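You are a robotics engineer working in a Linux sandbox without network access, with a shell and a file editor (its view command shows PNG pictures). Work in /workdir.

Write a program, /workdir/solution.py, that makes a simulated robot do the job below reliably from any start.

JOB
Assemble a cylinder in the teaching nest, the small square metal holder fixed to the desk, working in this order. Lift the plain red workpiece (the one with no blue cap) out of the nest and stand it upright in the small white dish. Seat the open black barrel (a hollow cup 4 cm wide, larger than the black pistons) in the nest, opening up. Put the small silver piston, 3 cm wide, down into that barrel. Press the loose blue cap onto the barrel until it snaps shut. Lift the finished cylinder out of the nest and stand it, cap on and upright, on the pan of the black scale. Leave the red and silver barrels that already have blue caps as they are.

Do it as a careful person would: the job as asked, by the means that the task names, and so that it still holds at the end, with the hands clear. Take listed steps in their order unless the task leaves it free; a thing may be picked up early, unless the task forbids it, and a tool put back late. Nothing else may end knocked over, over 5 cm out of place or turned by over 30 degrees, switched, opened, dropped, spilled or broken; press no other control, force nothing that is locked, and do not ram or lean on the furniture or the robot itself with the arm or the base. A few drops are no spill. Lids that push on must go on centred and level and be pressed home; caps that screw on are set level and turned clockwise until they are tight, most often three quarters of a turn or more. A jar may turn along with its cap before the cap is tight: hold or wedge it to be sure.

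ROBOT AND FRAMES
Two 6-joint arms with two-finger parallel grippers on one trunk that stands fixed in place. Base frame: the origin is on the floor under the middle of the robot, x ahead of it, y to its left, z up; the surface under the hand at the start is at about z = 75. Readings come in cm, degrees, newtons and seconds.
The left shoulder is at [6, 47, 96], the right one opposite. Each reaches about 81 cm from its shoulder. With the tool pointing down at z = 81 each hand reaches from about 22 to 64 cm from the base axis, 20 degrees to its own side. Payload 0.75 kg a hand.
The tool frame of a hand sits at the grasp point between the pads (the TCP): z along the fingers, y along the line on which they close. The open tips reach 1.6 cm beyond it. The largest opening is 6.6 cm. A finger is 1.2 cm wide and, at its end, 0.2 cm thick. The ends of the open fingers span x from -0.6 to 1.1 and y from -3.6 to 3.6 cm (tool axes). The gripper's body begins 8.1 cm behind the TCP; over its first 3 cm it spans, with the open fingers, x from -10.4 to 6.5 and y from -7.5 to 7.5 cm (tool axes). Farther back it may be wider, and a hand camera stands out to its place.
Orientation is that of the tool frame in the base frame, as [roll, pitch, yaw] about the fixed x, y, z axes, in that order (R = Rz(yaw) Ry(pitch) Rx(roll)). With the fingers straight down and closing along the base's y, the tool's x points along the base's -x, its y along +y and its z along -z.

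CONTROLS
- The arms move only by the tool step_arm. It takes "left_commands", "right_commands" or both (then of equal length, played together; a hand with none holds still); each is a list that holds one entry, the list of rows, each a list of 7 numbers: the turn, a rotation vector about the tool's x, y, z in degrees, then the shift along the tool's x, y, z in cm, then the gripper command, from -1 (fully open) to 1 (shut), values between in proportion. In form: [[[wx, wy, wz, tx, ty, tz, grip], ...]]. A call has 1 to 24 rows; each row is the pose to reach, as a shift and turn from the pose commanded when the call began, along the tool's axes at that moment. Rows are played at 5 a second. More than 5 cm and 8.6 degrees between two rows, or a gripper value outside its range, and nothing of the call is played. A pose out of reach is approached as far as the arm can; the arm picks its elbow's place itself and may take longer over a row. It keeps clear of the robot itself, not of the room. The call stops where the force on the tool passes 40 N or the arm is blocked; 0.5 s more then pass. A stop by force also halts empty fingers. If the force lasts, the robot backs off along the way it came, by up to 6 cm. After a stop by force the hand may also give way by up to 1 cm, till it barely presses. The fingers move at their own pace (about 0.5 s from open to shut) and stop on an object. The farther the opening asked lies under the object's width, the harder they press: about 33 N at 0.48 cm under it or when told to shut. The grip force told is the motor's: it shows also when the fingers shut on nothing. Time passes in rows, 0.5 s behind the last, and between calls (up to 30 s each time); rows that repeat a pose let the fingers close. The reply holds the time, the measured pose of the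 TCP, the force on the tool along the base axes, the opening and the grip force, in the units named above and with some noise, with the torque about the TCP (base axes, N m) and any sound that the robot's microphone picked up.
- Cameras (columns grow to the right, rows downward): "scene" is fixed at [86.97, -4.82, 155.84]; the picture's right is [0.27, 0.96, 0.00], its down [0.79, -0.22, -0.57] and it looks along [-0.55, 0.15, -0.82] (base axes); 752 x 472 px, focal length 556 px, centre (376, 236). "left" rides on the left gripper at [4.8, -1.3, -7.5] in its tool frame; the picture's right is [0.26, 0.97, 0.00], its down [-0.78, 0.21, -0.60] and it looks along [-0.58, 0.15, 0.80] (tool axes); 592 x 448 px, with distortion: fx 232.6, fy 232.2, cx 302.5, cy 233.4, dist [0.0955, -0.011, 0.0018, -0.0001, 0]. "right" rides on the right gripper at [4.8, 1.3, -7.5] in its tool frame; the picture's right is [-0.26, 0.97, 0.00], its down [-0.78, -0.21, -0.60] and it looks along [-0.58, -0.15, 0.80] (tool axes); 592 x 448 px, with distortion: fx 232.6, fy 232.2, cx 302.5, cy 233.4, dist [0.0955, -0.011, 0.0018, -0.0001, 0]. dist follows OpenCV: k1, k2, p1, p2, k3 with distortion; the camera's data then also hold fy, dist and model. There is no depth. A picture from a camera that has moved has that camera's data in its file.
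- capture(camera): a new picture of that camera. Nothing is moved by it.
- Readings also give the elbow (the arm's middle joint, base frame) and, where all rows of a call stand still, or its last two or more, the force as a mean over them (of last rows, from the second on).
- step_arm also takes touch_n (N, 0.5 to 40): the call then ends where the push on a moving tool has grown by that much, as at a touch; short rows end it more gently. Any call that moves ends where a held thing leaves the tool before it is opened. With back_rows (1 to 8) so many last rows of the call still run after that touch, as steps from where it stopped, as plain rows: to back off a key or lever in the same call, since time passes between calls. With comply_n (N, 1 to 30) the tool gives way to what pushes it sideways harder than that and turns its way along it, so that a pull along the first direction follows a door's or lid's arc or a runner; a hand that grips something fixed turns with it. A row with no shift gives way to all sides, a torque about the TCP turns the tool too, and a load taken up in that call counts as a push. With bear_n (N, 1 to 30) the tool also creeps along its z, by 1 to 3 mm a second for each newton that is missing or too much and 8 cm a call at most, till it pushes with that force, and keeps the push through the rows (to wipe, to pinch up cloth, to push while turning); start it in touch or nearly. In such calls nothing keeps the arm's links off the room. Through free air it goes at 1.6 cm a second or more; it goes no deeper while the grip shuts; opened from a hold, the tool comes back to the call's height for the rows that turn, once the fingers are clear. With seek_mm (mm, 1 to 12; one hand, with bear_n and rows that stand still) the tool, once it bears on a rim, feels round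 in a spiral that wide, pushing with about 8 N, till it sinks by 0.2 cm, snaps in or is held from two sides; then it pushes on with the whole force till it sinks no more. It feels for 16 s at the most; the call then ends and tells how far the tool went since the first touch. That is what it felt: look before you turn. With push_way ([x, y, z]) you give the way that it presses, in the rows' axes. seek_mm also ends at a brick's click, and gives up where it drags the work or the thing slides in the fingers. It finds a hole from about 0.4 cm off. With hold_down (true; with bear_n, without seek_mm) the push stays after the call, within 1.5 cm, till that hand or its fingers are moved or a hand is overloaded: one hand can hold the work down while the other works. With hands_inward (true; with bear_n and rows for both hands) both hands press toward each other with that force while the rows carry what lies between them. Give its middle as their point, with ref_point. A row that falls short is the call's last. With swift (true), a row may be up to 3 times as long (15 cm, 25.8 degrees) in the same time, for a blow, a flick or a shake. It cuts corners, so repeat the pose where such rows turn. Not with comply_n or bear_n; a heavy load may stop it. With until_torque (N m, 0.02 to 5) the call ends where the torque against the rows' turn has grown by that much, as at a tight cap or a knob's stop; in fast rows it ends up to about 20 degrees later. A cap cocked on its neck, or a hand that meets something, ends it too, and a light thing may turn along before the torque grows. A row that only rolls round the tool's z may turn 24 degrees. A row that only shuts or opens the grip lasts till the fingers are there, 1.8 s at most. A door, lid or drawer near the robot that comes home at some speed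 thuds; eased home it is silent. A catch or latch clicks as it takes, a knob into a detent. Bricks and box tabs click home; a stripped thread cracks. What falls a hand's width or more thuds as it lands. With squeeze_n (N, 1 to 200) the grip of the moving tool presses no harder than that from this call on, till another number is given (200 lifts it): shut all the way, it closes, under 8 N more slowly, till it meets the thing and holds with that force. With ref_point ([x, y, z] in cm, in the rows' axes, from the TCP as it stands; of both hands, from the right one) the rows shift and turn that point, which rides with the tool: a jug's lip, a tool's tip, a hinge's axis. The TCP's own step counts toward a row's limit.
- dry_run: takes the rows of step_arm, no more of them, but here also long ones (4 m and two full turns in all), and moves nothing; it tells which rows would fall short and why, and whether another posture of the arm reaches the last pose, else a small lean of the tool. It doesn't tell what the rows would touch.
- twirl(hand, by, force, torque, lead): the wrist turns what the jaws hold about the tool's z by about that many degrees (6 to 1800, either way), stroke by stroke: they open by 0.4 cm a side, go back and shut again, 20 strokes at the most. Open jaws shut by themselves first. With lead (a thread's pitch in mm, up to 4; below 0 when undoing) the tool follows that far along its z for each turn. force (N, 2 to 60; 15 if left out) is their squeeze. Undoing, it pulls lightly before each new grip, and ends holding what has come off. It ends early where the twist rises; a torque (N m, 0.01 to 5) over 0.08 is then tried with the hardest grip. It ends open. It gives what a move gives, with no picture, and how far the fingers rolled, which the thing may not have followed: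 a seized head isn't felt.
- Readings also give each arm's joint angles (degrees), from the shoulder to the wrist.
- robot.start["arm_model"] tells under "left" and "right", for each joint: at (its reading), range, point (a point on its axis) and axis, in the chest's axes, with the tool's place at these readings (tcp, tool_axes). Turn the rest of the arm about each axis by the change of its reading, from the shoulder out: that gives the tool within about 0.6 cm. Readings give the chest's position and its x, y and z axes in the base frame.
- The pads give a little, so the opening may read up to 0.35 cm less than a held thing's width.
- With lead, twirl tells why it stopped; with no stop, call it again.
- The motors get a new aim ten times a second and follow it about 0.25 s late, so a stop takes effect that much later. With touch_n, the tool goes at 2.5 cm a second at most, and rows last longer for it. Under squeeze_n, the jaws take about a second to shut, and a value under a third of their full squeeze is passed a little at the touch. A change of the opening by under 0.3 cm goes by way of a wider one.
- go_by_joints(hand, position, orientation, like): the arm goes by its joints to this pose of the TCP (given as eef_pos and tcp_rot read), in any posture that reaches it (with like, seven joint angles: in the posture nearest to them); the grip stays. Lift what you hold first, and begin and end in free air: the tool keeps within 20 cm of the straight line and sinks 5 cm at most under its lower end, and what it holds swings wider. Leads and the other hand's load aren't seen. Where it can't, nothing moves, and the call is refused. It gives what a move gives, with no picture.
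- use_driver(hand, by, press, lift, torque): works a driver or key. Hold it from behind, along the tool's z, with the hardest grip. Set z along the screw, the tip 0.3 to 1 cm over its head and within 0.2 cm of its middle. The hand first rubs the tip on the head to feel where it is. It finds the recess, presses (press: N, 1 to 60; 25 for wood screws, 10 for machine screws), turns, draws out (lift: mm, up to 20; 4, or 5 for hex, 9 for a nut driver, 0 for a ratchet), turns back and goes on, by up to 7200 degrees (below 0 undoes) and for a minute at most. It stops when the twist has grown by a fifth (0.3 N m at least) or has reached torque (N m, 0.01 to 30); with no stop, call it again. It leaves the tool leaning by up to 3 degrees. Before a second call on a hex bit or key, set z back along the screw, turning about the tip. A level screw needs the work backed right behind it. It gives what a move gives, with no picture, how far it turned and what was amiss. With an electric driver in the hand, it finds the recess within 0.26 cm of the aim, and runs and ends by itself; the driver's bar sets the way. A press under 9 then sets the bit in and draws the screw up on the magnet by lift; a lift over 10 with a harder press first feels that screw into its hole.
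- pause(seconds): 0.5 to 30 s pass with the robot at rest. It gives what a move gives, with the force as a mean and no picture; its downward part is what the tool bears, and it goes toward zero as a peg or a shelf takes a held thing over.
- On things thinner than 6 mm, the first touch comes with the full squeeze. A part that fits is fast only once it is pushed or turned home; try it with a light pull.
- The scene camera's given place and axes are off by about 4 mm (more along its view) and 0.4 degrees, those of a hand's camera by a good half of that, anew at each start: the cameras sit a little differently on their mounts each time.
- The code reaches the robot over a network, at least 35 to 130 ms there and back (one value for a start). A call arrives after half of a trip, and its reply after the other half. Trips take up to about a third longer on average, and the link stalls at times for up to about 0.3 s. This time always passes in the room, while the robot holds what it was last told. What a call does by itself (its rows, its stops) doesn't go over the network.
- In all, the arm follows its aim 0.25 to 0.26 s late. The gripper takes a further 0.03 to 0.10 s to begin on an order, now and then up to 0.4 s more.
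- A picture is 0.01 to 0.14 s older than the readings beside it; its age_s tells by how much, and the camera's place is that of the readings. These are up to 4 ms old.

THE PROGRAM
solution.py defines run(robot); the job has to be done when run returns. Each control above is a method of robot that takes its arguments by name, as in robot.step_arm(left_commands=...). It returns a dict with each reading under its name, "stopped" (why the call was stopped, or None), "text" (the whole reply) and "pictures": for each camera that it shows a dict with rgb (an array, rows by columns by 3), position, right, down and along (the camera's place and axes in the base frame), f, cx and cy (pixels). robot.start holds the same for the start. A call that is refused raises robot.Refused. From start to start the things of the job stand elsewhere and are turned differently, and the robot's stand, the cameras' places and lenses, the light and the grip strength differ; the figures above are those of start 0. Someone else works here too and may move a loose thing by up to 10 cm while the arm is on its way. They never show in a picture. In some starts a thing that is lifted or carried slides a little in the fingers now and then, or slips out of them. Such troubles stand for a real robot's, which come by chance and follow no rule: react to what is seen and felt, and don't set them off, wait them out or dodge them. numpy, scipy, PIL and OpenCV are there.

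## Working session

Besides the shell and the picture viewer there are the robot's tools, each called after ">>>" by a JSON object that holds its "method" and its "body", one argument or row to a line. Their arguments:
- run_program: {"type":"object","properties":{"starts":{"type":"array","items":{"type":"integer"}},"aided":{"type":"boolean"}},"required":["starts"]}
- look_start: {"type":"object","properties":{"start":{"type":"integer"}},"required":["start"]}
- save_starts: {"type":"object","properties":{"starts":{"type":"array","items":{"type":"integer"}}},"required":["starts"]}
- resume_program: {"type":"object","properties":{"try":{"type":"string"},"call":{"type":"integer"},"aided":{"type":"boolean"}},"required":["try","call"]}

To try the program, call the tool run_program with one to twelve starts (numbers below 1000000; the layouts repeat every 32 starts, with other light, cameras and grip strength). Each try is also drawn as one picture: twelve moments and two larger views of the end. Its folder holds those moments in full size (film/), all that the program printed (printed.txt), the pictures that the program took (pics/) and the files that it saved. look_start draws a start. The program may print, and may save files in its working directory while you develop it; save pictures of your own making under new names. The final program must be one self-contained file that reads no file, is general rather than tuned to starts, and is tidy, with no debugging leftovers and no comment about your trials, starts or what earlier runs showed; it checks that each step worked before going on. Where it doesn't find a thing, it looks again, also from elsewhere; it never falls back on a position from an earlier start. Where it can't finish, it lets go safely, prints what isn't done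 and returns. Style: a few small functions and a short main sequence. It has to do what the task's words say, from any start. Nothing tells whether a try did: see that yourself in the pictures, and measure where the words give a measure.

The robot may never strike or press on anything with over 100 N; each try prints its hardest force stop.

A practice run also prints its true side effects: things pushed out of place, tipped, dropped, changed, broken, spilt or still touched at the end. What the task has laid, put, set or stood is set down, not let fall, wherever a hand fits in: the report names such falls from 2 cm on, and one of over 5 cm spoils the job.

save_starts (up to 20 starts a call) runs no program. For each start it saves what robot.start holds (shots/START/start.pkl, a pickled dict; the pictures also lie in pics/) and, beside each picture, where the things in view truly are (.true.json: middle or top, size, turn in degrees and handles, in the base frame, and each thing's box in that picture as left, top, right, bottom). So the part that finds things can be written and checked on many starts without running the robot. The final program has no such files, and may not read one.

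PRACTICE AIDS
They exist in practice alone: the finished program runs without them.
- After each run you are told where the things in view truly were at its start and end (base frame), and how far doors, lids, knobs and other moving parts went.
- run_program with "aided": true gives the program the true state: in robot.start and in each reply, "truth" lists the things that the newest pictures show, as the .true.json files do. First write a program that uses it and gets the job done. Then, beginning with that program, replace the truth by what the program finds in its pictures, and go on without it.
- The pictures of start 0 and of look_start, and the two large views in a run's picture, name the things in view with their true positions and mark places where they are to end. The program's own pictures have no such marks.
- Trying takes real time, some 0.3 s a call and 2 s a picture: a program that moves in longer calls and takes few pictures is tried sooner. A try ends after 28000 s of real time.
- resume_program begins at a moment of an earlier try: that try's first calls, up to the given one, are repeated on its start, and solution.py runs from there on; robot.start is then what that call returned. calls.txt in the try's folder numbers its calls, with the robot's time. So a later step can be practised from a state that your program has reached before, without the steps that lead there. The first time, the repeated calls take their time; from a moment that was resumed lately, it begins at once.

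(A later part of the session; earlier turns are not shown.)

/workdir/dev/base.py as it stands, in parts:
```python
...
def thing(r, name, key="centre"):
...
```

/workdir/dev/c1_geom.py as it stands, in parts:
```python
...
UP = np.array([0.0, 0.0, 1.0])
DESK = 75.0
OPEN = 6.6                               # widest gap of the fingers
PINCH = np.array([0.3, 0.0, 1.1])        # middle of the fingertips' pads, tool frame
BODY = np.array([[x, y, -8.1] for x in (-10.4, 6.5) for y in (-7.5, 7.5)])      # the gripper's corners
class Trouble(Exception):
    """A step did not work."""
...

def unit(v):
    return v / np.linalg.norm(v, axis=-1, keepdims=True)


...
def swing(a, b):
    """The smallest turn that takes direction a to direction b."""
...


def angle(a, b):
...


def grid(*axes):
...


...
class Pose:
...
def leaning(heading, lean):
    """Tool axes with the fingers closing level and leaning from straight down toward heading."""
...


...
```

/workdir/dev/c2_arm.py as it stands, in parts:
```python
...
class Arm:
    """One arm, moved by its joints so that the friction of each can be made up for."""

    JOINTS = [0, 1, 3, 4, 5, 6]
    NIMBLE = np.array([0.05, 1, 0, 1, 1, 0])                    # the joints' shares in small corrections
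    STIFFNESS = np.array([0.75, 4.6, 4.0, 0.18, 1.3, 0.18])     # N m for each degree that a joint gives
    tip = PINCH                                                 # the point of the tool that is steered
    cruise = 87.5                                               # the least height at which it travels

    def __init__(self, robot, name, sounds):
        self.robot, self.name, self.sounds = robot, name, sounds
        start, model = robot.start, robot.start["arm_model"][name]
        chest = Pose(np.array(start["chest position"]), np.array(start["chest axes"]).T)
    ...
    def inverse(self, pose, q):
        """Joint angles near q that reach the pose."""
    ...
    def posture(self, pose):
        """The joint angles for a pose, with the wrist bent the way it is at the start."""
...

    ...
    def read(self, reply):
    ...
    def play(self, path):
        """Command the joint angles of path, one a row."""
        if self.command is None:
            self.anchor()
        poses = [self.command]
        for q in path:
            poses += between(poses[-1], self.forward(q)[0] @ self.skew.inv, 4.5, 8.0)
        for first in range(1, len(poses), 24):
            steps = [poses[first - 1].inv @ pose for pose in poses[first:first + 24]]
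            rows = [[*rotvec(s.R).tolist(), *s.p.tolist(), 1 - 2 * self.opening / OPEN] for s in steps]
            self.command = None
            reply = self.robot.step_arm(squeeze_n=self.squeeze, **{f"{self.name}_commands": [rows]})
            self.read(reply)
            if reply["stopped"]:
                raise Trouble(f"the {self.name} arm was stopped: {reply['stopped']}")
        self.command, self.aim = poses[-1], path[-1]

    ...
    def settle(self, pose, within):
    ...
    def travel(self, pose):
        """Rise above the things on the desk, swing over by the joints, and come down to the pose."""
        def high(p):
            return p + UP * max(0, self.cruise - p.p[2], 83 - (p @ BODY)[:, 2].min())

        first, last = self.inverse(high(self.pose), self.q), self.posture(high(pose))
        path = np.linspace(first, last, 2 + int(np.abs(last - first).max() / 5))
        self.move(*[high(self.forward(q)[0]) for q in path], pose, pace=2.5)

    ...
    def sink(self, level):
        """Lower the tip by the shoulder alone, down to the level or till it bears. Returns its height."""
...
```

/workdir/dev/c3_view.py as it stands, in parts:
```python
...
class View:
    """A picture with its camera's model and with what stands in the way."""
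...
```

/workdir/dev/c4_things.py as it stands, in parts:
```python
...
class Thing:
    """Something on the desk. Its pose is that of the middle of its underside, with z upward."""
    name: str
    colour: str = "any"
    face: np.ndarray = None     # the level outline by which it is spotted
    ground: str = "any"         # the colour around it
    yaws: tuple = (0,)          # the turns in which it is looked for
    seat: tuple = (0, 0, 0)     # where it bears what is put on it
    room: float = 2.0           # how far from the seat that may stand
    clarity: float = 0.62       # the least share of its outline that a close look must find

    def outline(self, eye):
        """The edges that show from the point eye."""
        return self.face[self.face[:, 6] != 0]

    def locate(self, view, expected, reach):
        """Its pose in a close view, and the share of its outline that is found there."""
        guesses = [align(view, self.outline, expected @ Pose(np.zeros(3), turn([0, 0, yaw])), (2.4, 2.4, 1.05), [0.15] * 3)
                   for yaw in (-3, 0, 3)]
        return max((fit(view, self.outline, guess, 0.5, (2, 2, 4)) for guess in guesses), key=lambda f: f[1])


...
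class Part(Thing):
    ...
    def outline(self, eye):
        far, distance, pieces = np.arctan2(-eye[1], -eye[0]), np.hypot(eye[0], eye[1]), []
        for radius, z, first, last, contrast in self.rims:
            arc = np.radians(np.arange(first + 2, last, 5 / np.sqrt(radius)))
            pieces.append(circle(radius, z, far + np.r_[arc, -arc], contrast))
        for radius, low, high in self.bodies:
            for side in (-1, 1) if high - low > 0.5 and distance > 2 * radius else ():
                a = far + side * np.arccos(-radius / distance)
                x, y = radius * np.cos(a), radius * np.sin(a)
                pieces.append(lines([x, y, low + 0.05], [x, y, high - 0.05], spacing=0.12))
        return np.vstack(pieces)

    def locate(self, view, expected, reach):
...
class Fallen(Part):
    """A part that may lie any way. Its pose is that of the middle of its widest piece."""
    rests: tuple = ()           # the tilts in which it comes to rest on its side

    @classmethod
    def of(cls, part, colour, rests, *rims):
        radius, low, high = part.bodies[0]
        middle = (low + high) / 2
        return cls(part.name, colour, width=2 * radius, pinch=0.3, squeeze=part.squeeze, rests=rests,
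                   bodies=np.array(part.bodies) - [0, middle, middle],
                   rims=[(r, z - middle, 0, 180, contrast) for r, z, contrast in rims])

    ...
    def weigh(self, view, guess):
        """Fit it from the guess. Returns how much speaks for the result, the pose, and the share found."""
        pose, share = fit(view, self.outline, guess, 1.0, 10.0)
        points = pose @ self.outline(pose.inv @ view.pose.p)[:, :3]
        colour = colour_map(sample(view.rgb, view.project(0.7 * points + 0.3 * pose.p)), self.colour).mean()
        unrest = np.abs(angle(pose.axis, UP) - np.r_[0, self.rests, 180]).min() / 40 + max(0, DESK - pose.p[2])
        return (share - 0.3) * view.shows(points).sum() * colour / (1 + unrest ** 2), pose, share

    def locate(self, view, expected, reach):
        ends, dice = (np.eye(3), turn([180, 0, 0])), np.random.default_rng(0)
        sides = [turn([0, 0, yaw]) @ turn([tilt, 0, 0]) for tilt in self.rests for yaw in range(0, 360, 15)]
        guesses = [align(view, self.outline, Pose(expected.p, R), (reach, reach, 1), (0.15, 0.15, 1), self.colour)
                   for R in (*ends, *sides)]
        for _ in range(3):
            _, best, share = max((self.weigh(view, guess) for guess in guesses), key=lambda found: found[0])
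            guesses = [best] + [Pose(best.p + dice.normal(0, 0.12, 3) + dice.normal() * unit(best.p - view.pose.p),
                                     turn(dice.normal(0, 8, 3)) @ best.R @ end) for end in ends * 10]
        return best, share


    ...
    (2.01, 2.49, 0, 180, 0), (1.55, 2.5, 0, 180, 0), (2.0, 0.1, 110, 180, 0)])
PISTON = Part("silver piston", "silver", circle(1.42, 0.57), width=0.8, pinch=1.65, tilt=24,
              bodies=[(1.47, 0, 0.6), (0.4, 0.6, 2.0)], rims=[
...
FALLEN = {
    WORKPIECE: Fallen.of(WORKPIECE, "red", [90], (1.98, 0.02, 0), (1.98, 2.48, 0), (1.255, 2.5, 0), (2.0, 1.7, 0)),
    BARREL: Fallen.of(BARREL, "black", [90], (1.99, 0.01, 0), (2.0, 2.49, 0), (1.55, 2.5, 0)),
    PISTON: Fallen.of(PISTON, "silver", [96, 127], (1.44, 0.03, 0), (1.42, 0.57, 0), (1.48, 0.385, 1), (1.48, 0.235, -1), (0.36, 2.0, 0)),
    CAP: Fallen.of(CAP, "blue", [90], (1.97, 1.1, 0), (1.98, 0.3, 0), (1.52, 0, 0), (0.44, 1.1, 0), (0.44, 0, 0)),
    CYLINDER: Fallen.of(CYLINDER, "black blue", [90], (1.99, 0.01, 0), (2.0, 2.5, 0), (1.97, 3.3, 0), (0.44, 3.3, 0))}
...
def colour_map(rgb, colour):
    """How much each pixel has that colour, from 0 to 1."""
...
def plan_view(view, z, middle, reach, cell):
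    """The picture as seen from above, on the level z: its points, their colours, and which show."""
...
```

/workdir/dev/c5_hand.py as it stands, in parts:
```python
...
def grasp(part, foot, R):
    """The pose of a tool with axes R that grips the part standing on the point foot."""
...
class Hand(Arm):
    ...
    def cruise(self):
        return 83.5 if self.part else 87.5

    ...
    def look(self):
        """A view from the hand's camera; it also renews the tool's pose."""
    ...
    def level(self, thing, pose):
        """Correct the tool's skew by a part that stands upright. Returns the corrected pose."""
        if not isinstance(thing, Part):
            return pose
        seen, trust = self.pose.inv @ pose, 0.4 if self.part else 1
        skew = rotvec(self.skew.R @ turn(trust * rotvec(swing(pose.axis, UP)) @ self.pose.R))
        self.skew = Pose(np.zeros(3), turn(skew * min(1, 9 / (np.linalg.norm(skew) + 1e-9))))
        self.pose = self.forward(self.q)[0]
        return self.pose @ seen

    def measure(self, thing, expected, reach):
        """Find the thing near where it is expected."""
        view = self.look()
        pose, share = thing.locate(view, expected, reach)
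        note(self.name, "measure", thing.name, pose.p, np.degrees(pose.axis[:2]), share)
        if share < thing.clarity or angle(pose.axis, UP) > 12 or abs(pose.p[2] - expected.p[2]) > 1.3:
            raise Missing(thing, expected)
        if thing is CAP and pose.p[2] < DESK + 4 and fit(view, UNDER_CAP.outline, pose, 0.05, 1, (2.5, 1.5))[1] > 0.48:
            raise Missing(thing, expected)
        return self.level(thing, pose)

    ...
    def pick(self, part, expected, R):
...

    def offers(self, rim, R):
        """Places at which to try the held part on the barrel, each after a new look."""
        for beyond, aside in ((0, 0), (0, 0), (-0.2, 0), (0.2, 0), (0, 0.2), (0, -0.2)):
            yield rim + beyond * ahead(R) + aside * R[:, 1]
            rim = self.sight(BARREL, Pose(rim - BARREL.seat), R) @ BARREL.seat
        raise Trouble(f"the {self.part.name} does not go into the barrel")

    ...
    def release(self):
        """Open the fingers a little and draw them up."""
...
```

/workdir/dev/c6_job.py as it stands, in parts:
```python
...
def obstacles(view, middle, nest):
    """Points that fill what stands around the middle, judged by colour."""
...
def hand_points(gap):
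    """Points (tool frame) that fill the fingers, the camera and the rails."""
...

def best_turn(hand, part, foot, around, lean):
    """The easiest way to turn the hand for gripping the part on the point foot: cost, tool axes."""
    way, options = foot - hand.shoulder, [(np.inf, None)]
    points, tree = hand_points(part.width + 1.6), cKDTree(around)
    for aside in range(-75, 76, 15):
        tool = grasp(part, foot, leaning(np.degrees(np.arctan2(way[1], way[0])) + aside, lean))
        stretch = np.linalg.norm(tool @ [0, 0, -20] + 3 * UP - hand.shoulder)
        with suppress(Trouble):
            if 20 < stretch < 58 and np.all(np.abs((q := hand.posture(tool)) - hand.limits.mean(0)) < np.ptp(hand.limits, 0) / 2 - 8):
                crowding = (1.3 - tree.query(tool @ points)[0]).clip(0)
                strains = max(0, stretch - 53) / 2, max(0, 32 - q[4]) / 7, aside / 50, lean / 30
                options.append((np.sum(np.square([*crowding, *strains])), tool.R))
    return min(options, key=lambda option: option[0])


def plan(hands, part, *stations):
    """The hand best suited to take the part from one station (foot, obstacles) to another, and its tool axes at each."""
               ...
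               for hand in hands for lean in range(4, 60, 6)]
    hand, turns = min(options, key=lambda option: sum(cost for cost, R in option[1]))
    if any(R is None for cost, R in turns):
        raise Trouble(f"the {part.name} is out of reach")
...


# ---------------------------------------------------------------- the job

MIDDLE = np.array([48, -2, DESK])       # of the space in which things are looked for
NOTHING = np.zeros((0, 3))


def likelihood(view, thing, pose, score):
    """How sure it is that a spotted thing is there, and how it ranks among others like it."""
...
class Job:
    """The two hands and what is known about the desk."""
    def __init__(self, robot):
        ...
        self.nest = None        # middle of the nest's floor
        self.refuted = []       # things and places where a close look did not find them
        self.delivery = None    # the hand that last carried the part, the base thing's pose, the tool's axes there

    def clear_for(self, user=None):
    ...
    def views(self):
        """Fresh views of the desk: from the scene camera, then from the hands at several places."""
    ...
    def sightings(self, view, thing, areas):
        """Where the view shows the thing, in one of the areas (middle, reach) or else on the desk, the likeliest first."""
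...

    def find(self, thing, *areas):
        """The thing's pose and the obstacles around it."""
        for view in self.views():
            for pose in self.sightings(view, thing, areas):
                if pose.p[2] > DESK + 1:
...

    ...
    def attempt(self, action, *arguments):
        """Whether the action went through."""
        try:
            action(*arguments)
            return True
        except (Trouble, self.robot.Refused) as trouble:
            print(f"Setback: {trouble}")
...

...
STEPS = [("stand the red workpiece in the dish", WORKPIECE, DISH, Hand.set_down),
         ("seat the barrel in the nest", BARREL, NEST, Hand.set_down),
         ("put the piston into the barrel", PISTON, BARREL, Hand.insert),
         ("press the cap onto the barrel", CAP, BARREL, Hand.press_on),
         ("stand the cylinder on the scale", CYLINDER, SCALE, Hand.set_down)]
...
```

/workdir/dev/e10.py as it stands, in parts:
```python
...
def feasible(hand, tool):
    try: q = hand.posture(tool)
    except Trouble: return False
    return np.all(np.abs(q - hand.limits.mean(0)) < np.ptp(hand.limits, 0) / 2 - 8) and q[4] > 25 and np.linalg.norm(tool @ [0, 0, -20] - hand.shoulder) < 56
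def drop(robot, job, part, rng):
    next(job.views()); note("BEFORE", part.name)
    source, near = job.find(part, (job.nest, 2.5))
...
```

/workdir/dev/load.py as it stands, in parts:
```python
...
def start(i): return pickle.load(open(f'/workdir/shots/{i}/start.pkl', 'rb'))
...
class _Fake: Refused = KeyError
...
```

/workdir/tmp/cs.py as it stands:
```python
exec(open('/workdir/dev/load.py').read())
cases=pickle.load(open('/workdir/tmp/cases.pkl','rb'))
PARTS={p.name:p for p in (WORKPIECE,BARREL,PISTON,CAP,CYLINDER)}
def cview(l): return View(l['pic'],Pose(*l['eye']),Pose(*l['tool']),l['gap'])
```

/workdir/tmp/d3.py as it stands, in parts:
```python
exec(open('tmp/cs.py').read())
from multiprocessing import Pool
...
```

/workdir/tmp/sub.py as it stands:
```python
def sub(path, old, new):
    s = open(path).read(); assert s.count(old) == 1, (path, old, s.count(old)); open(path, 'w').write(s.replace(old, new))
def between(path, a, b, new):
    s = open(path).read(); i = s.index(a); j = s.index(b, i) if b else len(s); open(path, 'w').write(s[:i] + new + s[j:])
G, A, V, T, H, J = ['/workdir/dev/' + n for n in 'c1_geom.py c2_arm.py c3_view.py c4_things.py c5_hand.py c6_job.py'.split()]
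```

```bash
cd /workdir && cat > tmp/p1.py <<'E'
exec(open('tmp/sub.py').read())
# things
sub(T,'''    clarity: float = 0.62       # the least share of its outline that a close look must find
''','''    clarity: float = 0.62       # the least share of its outline that a close look must find
    leeway: float = 12.0        # how far its tilt may differ from the one expected
''')
sub(T,'''    rests: tuple = ()           # the tilts''','''    leeway: float = 20.0
    rests: tuple = ()           # the tilts''')
sub(T,'pinch=0.3, squeeze','pinch=0.45, squeeze')
sub(T,'''            _, best, share = max((self.weigh(view, guess) for guess in guesses), key=lambda found: found[0])''','''            _, best, share = max((self.weigh(view, guess) for guess in guesses), key=first)''')
sub(T,'''/ (1 + unrest ** 2), pose, share''','''/ (1 + unrest ** 2), pose, share * min(1, colour + 0.3)''')
sub(T,'width=0.8, pinch=1.65,','width=0.8, pinch=1.55,')
sub(G,'''def unit(v):''','''def first(items):
    return items[0]


def unit(v):''')
sub(A,'''        for first in range(1, len(poses), 24):
            steps = [poses[first - 1].inv @ pose for pose in poses[first:first + 24]]''','''        for begin in range(1, len(poses), 24):
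            steps = [poses[begin - 1].inv @ pose for pose in poses[begin:begin + 24]]''')
sub(A,'''        first, last = self.inverse(high(self.pose), self.q), self.posture(high(pose))
        path = np.linspace(first, last, 2 + int(np.abs(last - first).max() / 5))''','''        begin, end = self.inverse(high(self.pose), self.q), self.posture(high(pose))
        path = np.linspace(begin, end, 2 + int(np.abs(end - begin).max() / 5))''')
sub(A,'''np.array([0.05, 1, 0, 1, 1, 0])     ''','''np.array([0.05, 1, 0.05, 1, 1, 0])  ''')
sub(T,'''for radius, z, first, last, contrast in self.rims:
            arc = np.radians(np.arange(first + 2, last,''','''for radius, z, begin, end, contrast in self.rims:
            arc = np.radians(np.arange(begin + 2, end,''')
open(T,'a').write('''

def changes(before, after, colour, nest):
    """Up to three places where something of that colour has turned up between two views."""
    (points, old, _), (_, new, shown) = (plan_view(view, DESK + 1.3, MIDDLE, 40, 0.25) for view in (before, after))
    change = np.maximum(new - cv2.dilate(old, None), cv2.erode(old, None) - new).max(2)
    score = cv2.GaussianBlur((change - 0.04).clip(0, 0.3) * colour_map(new, colour) * shown, (0, 0), 5)
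    peaks = (score == cv2.dilate(score, np.ones((17, 17)))) & (score > 0.04) & (points[..., 0] > 19.5)
    for point in points[peaks][np.argsort(-score[peaks])[:3]]:
        ray = after.pose.p - point
        raised = point + 4.7 * ray / ray[2]
        yield raised if np.linalg.norm((raised - nest)[:2]) < 3.2 else point


def clearing(view, shoulder):
    """An empty spot on the desk, at an easy distance from the shoulder."""
    points, rgb, shown = plan_view(view, DESK, MIDDLE, 40, 0.5)
    edges = np.abs(cv2.Laplacian(rgb, -1)).max(2) > 0.1
    clutter = cv2.GaussianBlur(np.maximum(edges, 1 - shown), (0, 0), 10)
    awkward = np.abs(np.linalg.norm((points - shoulder)[..., :2], axis=2) - 42) + 9 * (np.abs(points[..., 1]) > 28)
    return points.reshape(-1, 3)[np.argmin(100 * clutter + awkward / 4 + (30 - points[..., 0]).clip(0))]
''')
sub(J,'''MIDDLE = np.array([48, -2, DESK])       # of the space in which things are looked for
NOTHING = np.zeros((0, 3))


''','')
sub(G,'''OPEN = 6.6 ''','''MIDDLE = np.array([48, -2, DESK])        # of the space in which things are looked for
NOTHING = np.zeros((0, 3))
OPEN = 6.6 ''')
# hands
sub(H,'''return 83.5 if self.part else 87.5''','''return 84.5 if type(self.part) is Part else 87.5''')
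sub(H,'''if not isinstance(thing, Part):''','''if type(thing) is not Part:''')
sub(H,'''angle(pose.axis, UP) > 12 or''','''angle(pose.axis, expected.axis) > thing.leeway or''')
sub(H,'''    def offers(self, rim, R):''','''    def lay(self, point, R):
        """Lower the held part from the point to the desk, as far as the gripper's body allows, and let it settle."""
        pose = Pose(point - R @ self.held.p, R)
        self.travel(pose + 2 * UP)
        self.sink(point[2] + DESK + 0.8 - (pose @ BODY)[:, 2].min())
        note("lay", self.pose @ self.tip - point, angle(self.pose.R @ self.held.axis, UP), (self.pose @ BODY)[:, 2].min())
        self.release()

    def offers(self, rim, R):''')
sub(H,'''key=lambda f: f[1])
            if best''','''key=lambda f: f[1])
            if best''')
# planning
between(J,'def best_turn(','def plan(','''def strain(hand, tool, points, tree):
    """How hard a tool pose is for the arm, and how near it brings the hand's points to the obstacles."""
    stretch = np.linalg.norm(tool @ [[0, 0, -20], [0, 0, -26]] + 3 * UP - hand.shoulder, axis=1).max()
    with suppress(Trouble):
        if 22 < stretch < 58.5 and (tool @ BODY)[:, 2].min() > DESK + 1:
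            q = hand.posture(tool)
            if np.all((hand.limits[0] + 8 < q) & (q < hand.limits[1] - 8)):
                crowding = (1.3 - tree.query(tool @ points)[0]).clip(0)
                return np.sum(np.square([*crowding, max(0, stretch - 53.5) / 2, max(0, 32 - q[4]) / 7]))
    return np.inf


def best_turn(hand, part, foot, around, lean):
    """The easiest way to turn the hand for gripping the part on the point foot: cost, tool axes."""
    way, points, tree = foot - hand.shoulder, hand_points(part.width + 1.6), cKDTree(around)
    turns = {aside: leaning(np.degrees(np.arctan2(way[1], way[0])) + aside, lean) for aside in range(-75, 76, 15)}
    return min(((strain(hand, grasp(part, foot, R), points, tree) + (aside / 50) ** 2 + (lean / 30) ** 2, R)
                for aside, R in turns.items()), key=first)


''')
sub(J,'''    if any(R is None for cost, R in turns):''','''    if any(cost == np.inf for cost, R in turns):''')
sub(J,'''

# ---------------------------------------------------------------- the job
''','''

def holds(hand, part, pose, around):
    """The ways to grip a fallen part across its axis: cost, tool axes."""
    points, tree = hand_points(part.width + 1.6), cKDTree(around)
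    for heading, lean in grid(range(0, 360, 20), range(-46, 66, 5)).reshape(-1, 2):
        R = leaning(heading, lean)
        if abs(askew := R[:, 1] @ pose.axis) < 0.25:
            R = swing(R[:, 1], R[:, 1] - askew * pose.axis) @ R
            cost = strain(hand, grasp(part, pose.p, R), np.vstack([points, points - [0.8, 0, 5.5]]), tree)
            if cost < np.inf:
                yield cost + (lean / 60) ** 2, R


def plan_righting(hands, part, pose, around, view, nest):
    """The hand, its axes for taking the fallen part, and the spot and the axes for laying it down more upright."""
    options = []
    for hand in hands:
        spot = clearing(view, hand.shoulder) + 2 * UP
        takes = list(holds(hand, part, pose, around))
        for effort, giving in holds(hand, part, Pose(spot), obstacles(view, spot, nest)) if takes else ():
            options += [(cost + effort + max(20, angle(giving @ taking.T @ pose.axis, UP)) / 8, hand, taking, spot, giving)
                        for cost, taking in takes]
    if not options:
        raise Trouble(f"the {part.name} lies out of reach")
    best = min(options, key=first)
    note("righting", part.name, best[1].name, best[0], "residual", angle(best[4] @ best[2].T @ pose.axis, UP), "spot", best[3], best[1].posture(grasp(part, pose.p, best[2])), best[1].posture(grasp(part, best[3], best[4])))
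    return best[1:]


# ---------------------------------------------------------------- the job
''')
sub(J,'''        self.refuted = []       # things''','''        self.before = None      # the desk as it was when the step began, once a try at it has failed
        self.refuted = []       # things''')
sub(J,'''    def find(self, thing, *areas):
        """The thing's pose and the obstacles around it."""
        for view in self.views():
            for pose in self.sightings(view, thing, areas):''','''    def strays(self, view, part):
        """Areas where the part has turned up since its step began. If it has toppled there, it is turned instead."""
        model = FALLEN[part]
        for point in changes(self.before, view, model.colour, self.nest):
            if aim := self.attempt(plan, self.hands, model, (point + 2 * UP, NOTHING)):
                hand, R = aim
                self.clear_for(hand)
                hand.travel(Pose(point + 2 * UP - R @ [1.1, 0, 6.6], R))
                pose, share = model.locate(hand.look(), Pose(point + 0.4 * UP), 3.3)
                note("stray", part.name, point, pose.p, angle(pose.axis, UP), share)
                if share > 0.5 and angle(pose.axis, UP) > 14:
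                    self.turn_up(model, pose, view)
                    raise Trouble(f"the {part.name} had toppled")
                if share > 0.5:
                    yield pose @ (model.bodies[:, 1].min() * UP), 3.0

    def turn_up(self, model, pose, view):
        """Lay the fallen part down on an empty spot, as near to upright as one turn of a hand brings it."""
        around = obstacles(self.before, pose.p, self.nest)
        around = around[np.linalg.norm(around - pose.p, axis=1) > 2.6]
        hand, taking, spot, giving = plan_righting(self.hands, model, pose, around, view, self.nest)
        self.clear_for(hand)
        hand.pick(model, pose, taking)
        hand.lay(spot, giving)

    def find(self, thing, *areas):
        """The thing's pose and the obstacles around it."""
        for view in self.views():
            if self.before and thing in FALLEN:
                areas = *self.strays(view, thing), *areas
            for pose in self.sightings(view, thing, areas):''')
sub(J,'''        """Whether the action went through."""
        try:
            action(*arguments)
            return True
''','''        """What the action gives, or True; False if it does not go through."""
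        try:
            return action(*arguments) or True
''')
between(J,'''        self.delivery = None
        for _ in range(6):''','''        return False


STEPS''','''        self.before = self.delivery = None
        before = next(self.views())
        for _ in range(10):
            self.attempt(self.carry, part, base, place)
            if self.delivery and self.attempt(self.confirm, part, base):
                return True
            self.before = before
''')
E
python3 tmp/p1.py && cat > tmp/d9.py <<'E'
exec(open('tmp/cs.py').read())
from multiprocessing import Pool
cv2.setNumThreads(1)
OUT=[]
def note(*a): OUT.append(' '.join(str(np.round(x,1)) if isinstance(x,(np.ndarray,float)) else str(x) for x in a))
def one(k):
    OUT.clear(); c=cases[k]; m=FALLEN[PARTS[c['part']]]; r=_Fake(); r.start=start(int(c['run'][5:])); job=Job(r); t=time.time()
    b,a=View(c['before']),View(c['after']); pts=list(changes(b,a,m.colour,c['nest'])); tr=np.array(c['true']['centre'])
    note(k,c['part'],c['true']['tilt'],tr,'nest',c['nest'][:2],[(p-tr).round(1).tolist() for p in pts])
    if c['true']['tilt']>14:
        pose,share=m.locate(cview(c['looks'][0]),Pose(np.r_[tr[:2],76.7]),1.5)
        around=obstacles(b,pose.p,c['nest']); around=around[np.linalg.norm(around-pose.p,axis=1)>2.6]; t=time.time()
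        try: plan_righting(job.hands,m,pose,around,a,c['nest'])
        except Trouble as e: note(e)
        note('   %.0f s'%(time.time()-t))
    else:
        foot=np.r_[tr[:2],75]
        note('   sight',[(p.p-foot).round(1).tolist() for p in list(job.sightings(a,PARTS[c['part']],[(foot+[0.5,0.5,0.3],3.0)]))[:1]]); OUT[1:-1]=[]
    return '\n'.join(OUT)
with Pool(2) as P:
    for s in P.imap(one,range(len(cases))): print(s,flush=True)
E
time python3 tmp/d9.py
```

```text
0 loose blue cap 0 [35.4 -8.  75.5] nest [49.  -6.9] [[0.4, 0.2, 0.8]]
   sight [[0.3, -0.1, 0.3]]
1 silver piston 127 [ 37.7 -16.6  75.9] nest [49.  -6.9] [[0.3, 1.1, 0.4]]
righting silver piston right 4.7 residual 26.3 spot [ 33.5 -28.   77. ] [  24.8   34.8  124.1  105.5   45.2 -159.7] [30.  47.4 84.5  7.2 93.7  7.4]
   2 s
2 black barrel 0 [ 38.2 -14.6  76.2] nest [49.  -6.9] [[0.3, -0.7, 0.1]]
   sight [[0.5, 0.0, 0.3]]
3 red workpiece 0 [ 45.3 -14.5  76.2] nest [49.  -6.9] [[0.5, -0.8, 0.1]]
   sight [[0.4, -0.2, 0.3]]
4 loose blue cap 0 [38.9 -9.9 75.5] nest [48.5 -2. ] [[0.4, -0.8, 0.8]]
   sight [[0.2, -0.6, 0.3]]
5 silver piston 0 [ 36.8 -13.1  76. ] nest [48.5 -2. ] [[0.5, -1.2, 0.3]]
   sight [[0.1, -0.7, 0.3]]
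6 black barrel 180 [46.2 -8.9 76.2] nest [48.5 -2. ] [[-0.5, -0.1, 0.1]]
righting black barrel right 14.8 residual 80.8 spot [ 33.  -24.5  77. ] [  53.    41.7  105.8 -120.3   30.5  145.1] [28.  46.8 85.9 19.7 89.8 20.1]
   9 s
7 red workpiece 90 [20.4 -4.5 77. ] nest [48.5 -2. ] [[0.4, -0.2, -0.7]]
righting red workpiece left 151.3 residual 39.0 spot [30.   3.5 77. ] [ 74.4  46.   72.3   0.7  57.8 -12.5] [43.2 48.4 82.4 50.9 67.1 54.6]
   6 s
8 loose blue cap 173 [47.8 -6.7 75.8] nest [48.9 -2. ] [[1.0, -0.8, 0.5]]
righting loose blue cap right 21.1 residual 106.7 spot [ 32.5 -14.5  77. ] [ 36.7  47.2  80.2  43.5  35.5 -75.5] [ 67.7  49.1  81.  -35.   83.7 -37.6]
   4 s
9 silver piston 127 [34.6 -4.6 75.9] nest [48.9 -2. ] [[14.5, 2.6, 5.1], [1.6, -0.2, 0.4]]
righting silver piston right 4.6 residual 24.1 spot [ 33.  -18.5  77. ] [  38.    49.3   90.5   75.4   60.6 -129.5] [ 60.9  49.8  79.5 -27.   89.6 -29.3]
   5 s
10 black barrel 0 [42.5  2.8 76.2] nest [48.9 -2. ] [[-0.2, -0.3, 0.1]]
   sight [[0.6, -0.6, 0.3]]
11 red workpiece 180 [ 42.6 -14.6  76.2] nest [48.9 -2. ] [[0.4, -0.4, 0.1]]
righting red workpiece right 11.2 residual 78.1 spot [ 32.5 -24.   77. ] [25.1 45.9 86.3 49.4 60.1 53.1] [ 69.7  39.2 114.6 -58.9  70.4 153.8]
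   6 s
12 loose blue cap 180 [ 41.1 -15.1  75.5] nest [52.6 -6. ] [[-0.6, 0.8, 0.8]]
righting loose blue cap right 11.3 residual 79.0 spot [ 30.  -12.5  77. ] [ 62.9  51.1  84.5 -56.1  72.4 135.7] [ 76.   32.3 118.8 -75.4  46.2 -40.5]
   8 s
13 silver piston 128 [ 36.7 -12.8  75.9] nest [52.6 -6. ] [[16.3, 6.9, 5.1], [-0.2, 0.8, 0.4], [7.5, 9.6, 0.4]]
righting silver piston right 4.9 residual 28.0 spot [ 40.  -27.5  77. ] [ 69.3  43.4 100.9 -68.6  60.1 133.7] [ 47.9  44.9  89.9 -35.3  79.9 -34.7]
   3 s
14 black barrel 0 [48.1  0.3 76.2] nest [52.6 -6. ] [[-1.1, 0.4, 0.1]]
   sight [[-0.9, 0.5, 0.3]]
15 red workpiece 0 [ 49.1 -20.7  76.2] nest [52.6 -6. ] [[-1.1, 0.4, 0.1]]
   sight [[-0.9, 0.5, 0.3]]
16 loose blue cap 0 [ 42.  -10.7  75.5] nest [48.  -6.9] [[-0.5, -0.6, 0.8]]
   sight [[-0.5, -0.3, 0.3]]
17 silver piston 127 [ 40.3 -17.   75.9] nest [48.  -6.9] [[0.2, 0.0, 0.4]]
righting silver piston right 4.7 residual 26.7 spot [ 31. -25.  77.] [  25.1   35.   121.9  110.1   42.2 -145.8] [28.6 44.  91.9 20.2 86.6 19.4]
   5 s
18 black barrel 90 [37.1  1.5 77. ] nest [48.  -6.9] [[-1.4, -0.2, -0.7]]
righting black barrel left 6.2 residual 33.0 spot [47.  37.5 77. ] [55.9 50.7 62.8 -4.2 65.5 74.9] [ -10.6   35.9  124.2   96.5   54.4 -156.9]
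   5 s
19 red workpiece 102 [ 50.8 -11.6  77.2] nest [48.  -6.9] [[-1.5, -0.7, -0.9]]
righting red workpiece right 5.2 residual 17.2 spot [ 31.5 -27.5  77. ] [  23.8   50.2   78.5   63.3   52.9 -111.5] [ 28.   33.5 104.7  14.9  70.4  19.4]
   3 s
20 loose blue cap 173 [48.2 -6.7 75.8] nest [48.  -1.2] [[-0.5, -0.0, 0.5]]
righting loose blue cap right 14.3 residual 98.0 spot [ 32. -14.  77.] [33.2 52.5 68.3 37.  53.8 92.5] [  27.8   36.2  123.6   94.8   54.9 -156.3]
   5 s
21 silver piston 96 [ 27.5 -13.   76.4] nest [48.  -1.2] [[-0.5, 0.5, -0.1]]
righting silver piston right 3.4 residual 18.3 spot [ 34.5 -19.5  77. ] [ 39.2  37.3 104.4  44.9  62.1  40.1] [ 60.7  24.7 128.3 -81.9  33.6 134.4]
   6 s
22 black barrel 90 [54.5 -6.6 77. ] nest [48.  -1.2] [[-0.8, 0.3, -0.7]]
righting black barrel right 14.5 residual 65.2 spot [ 34.5 -19.   77. ] [ 29.4  61.4  47.7  35.9  62.  -82.9] [  69.3   34.3  130.  -100.7   54.7  161.9]
   2 s
23 red workpiece 0 [ 33.1 -25.8  76.2] nest [48.  -1.2] [[-0.6, 0.3, 0.1]]
   sight [[-0.4, 0.4, 0.3]]
24 loose blue cap 0 [ 34.4 -14.9  75.5] nest [46.2 -5.8] [[-1.1, 0.4, 0.8]]
   sight [[-1.0, 0.3, 0.3]]
25 silver piston 127 [ 34.3 -15.6  77. ] nest [46.2 -5.8] [[-1.8, 1.1, -0.7], [-8.0, -8.6, -0.7]]
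righting silver piston right 4.1 residual 20.3 spot [30. -2. 77.] [  30.3   32.2  133.5  123.6   50.1 -163.9] [ 79.1  43.8  92.4 -61.6  53.5 -57.8]
   3 s
26 black barrel 0 [ 41.9 -10.4  76.2] nest [46.2 -5.8] [[-1.4, 0.7, 0.1], [-14.9, -15.6, 0.1]]
   sight [[-0.5, -0.1, 0.3]]
27 red workpiece 0 [ 34.8 -24.9  76.2] nest [46.2 -5.8] [[-1.3, 0.4, 0.1]]
   sight [[-1.1, 0.2, 0.3]]
28 silver piston 0 [ 41.  -12.7  76. ] nest [48.8 -5.9] [[1.0, 1.9, 0.3]]
   sight []
29 red workpiece 170 [ 41.7 -10.5  76.6] nest [48.8 -5.9] [[-0.5, -1.0, -0.3]]
righting red workpiece right 10.6 residual 73.6 spot [ 33.  -24.5  77. ] [  58.7   38.1  113.3 -114.2   36.7  140. ] [ 14.   28.  130.   73.4  48.5  29.9]
   6 s
30 loose blue cap 0 [ 44.  -14.4  75.5] nest [48.9 -1.5] [[0.8, -0.3, 0.8]]
   sight [[0.7, -0.2, 0.3]]
31 silver piston 0 [ 33.6 -21.3  76. ] nest [48.9 -1.5] [[1.4, -0.4, 0.3]]
   sight [[0.7, -0.2, 0.3]]
32 black barrel 90 [47.1 -7.9 77. ] nest [48.9 -1.5] [[-0.9, 0.9, -0.7]]
righting black barrel right 9.1 residual 39.7 spot [ 30.  -12.5  77. ] [ 41.6  51.2  62.6   6.7  59.6 -43.8] [  30.    40.2  111.7   74.2   62.9 -148.2]
   3 s
33 red workpiece 90 [36.6 -2.7 77. ] nest [48.9 -1.5] [[-0.6, 1.0, -0.7]]
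righting red workpiece right 3.3 residual 17.1 spot [ 30.  -12.5  77. ] [  42.4   44.2   86.8   53.4   46.6 -106. ] [43.3 47.3 78.8 24.  82.5 33.9]
   5 s
34 loose blue cap 180 [ 35.1 -17.5  75.5] nest [53.2 -7. ] [[0.4, 0.2, 0.8]]
righting loose blue cap right 11.3 residual 79.2 spot [ 40.5 -28.   77. ] [ 64.6  52.   83.  -41.8  84.9 143.8] [  34.4   23.7  143.2 -161.1   33.4   -5.9]
   8 s
35 silver piston 127 [ 55.8 -12.4  75.9] nest [53.2 -7. ] [[1.5, 1.2, 0.4]]
righting silver piston right 17.6 residual 41.5 spot [ 40.5 -28.   77. ] [ 24.9  52.7  70.4  48.6  43.  -79.3] [ 47.   45.   89.9 -35.8  79.5 -35.2]
   2 s
36 black barrel 180 [59.6 -8.4 76.2] nest [53.2 -7. ] [[0.1, -0.3, 0.1]]
righting black barrel right 71.0 residual 100.6 spot [ 40.5 -28.   77. ] [ 42.2  61.8  50.1 -30.6  45.2  60. ] [ 47.   45.   89.9 -35.8  79.5 -35.2]
   2 s
37 red workpiece 180 [ 49.2 -12.3  76.2] nest [53.2 -7. ] [[1.0, 4.2, 4.8]]
righting red workpiece right 16.4 residual 81.7 spot [ 40. -28.  77.] [  29.8   41.2  106.6  125.2   29.3 -148.5] [ 47.4  44.5  90.9 -35.6  79.2 -34.6]
   5 s
38 loose blue cap 0 [41.4 -8.3 75.5] nest [48.2 -6.4] [[-0.1, 0.3, 0.8]]
   sight [[-0.1, 0.2, 0.3]]
39 silver piston 0 [ 39.2 -18.5  76. ] nest [48.2 -6.4] [[9.6, 12.6, 5.0], [1.0, 1.2, 0.3], [7.3, 21.8, 0.3]]
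   sight []
40 black barrel 17 [39.9 -4.6 76.8] nest [48.2 -6.4] [[-0.9, -0.4, -0.5]]
righting black barrel left 2.6 residual 10.4 spot [30.  13.5 77. ] [56.4 49.  69.6 -0.4 38.1 36.6] [ 53.6  29.3 104.3   1.2  47.   52.8]
   5 s
41 loose blue cap 180 [ 40.5 -18.6  75.5] nest [44.1 -2. ] [[1.2, 0.1, 0.8]]
righting loose blue cap right 11.3 residual 78.9 spot [ 30. -26.  77.] [ 61.2  47.1  94.4 -58.7  68.4 139.7] [28.1 42.3 95.8 19.9 84.7 18.4]
   5 s
42 silver piston 127 [35.  -5.6 75.9] nest [44.1 -2. ] [[1.2, 0.3, 0.4]]
righting silver piston right 4.7 residual 26.4 spot [ 30. -27.  77.] [  44.    37.8  116.3  125.4   35.2 -152.9] [26.9 41.7 97.1 19.1 84.3 17.4]
   5 s
43 black barrel 90 [46.6 -7.9 77. ] nest [44.1 -2. ] [[0.6, -0.8, -0.7]]
righting black barrel right 4.1 residual 20.8 spot [ 30.  -19.5  77. ] [34.3 42.7 89.2 52.2 32.9 91.9] [  31.9   21.8  130.5   68.7   33.8 -129.1]
   3 s
44 red workpiece 0 [ 23.  -14.4  76.2] nest [44.1 -2. ] [[0.8, -0.8, 0.1], [25.8, -4.4, 0.1]]
   sight [[1.1, -0.4, 0.3]]
real	2m35.961s
user	5m1.070s
sys	0m5.647s
```

```bash
cd /workdir && ls dev tmp runs 2>/dev/null | head -150 && wc -l dev/c*_*.py
```

```text
dev:
base.py
build.sh
c1_geom.py
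c2_arm.py
c3_view.py
c4_things.py
c5_hand.py
c6_job.py
e1.py
e10.py
e2.py
e3.py
e4.py
e5.py
e6.py
e7.py
e7_base.py
e8.py
e9.py
hook.py
kin.py
load.py
old
vis.py
x_common.py
z_end.py

runs:
002_start5
003_start5
004_start5
005_start5
006_start5
007_start0
008_start5
009_start5
010_start5
011_start5
012_start5
013_start5
014_start5
015_start5
016_start5
017_start5
018_start5
019_start5
020_start5
021_start5
022_start1
022_start2
022_start3
023_start1
023_start10
023_start11
023_start12
023_start13
023_start14
023_start2
023_start4
023_start6
023_start7
023_start8
023_start9
024_start4
025_start0
025_start1
025_start15
025_start16
025_start17
025_start18
025_start19
025_start2
025_start3
025_start6
025_start7
025_start8
026_start1
026_start11
026_start13
026_start14
026_start16
026_start18
026_start2
026_start3
026_start5
026_start6
026_start8
026_start9

tmp:
a.txt
a1.py
a10.py
a2.py
a3.py
a4.py
a5.py
a6.py
a7.py
a8.py
a9.py
b.txt
b1.py
b10.py
b2.py
b3.py
b4.py
b5.py
b6.py
b7.py
b8.py
b9.py
c1.py
c2.py
c3.py
c4.py
cand.pkl
cand_0.18.pkl
cases.pkl
count
cs.py
d1.py
d2.py
d3.py
d4.py
d5.py
d6.py
d7.py
d8.py
d9.py
e1.py
e2.py
e3.py
e4.py
e5.py
e6.py
f1.py
f2.py
f3.py
fake.py
fits.pkl
g1.py
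h1.py
h2.py
h3.py
h4.py
i1.py
i10.py
i11.py
   99 dev/c1_geom.py
  181 dev/c2_arm.py
  149 dev/c3_view.py
  223 dev/c4_things.py
  270 dev/c5_hand.py
  263 dev/c6_job.py
 1185 total
```

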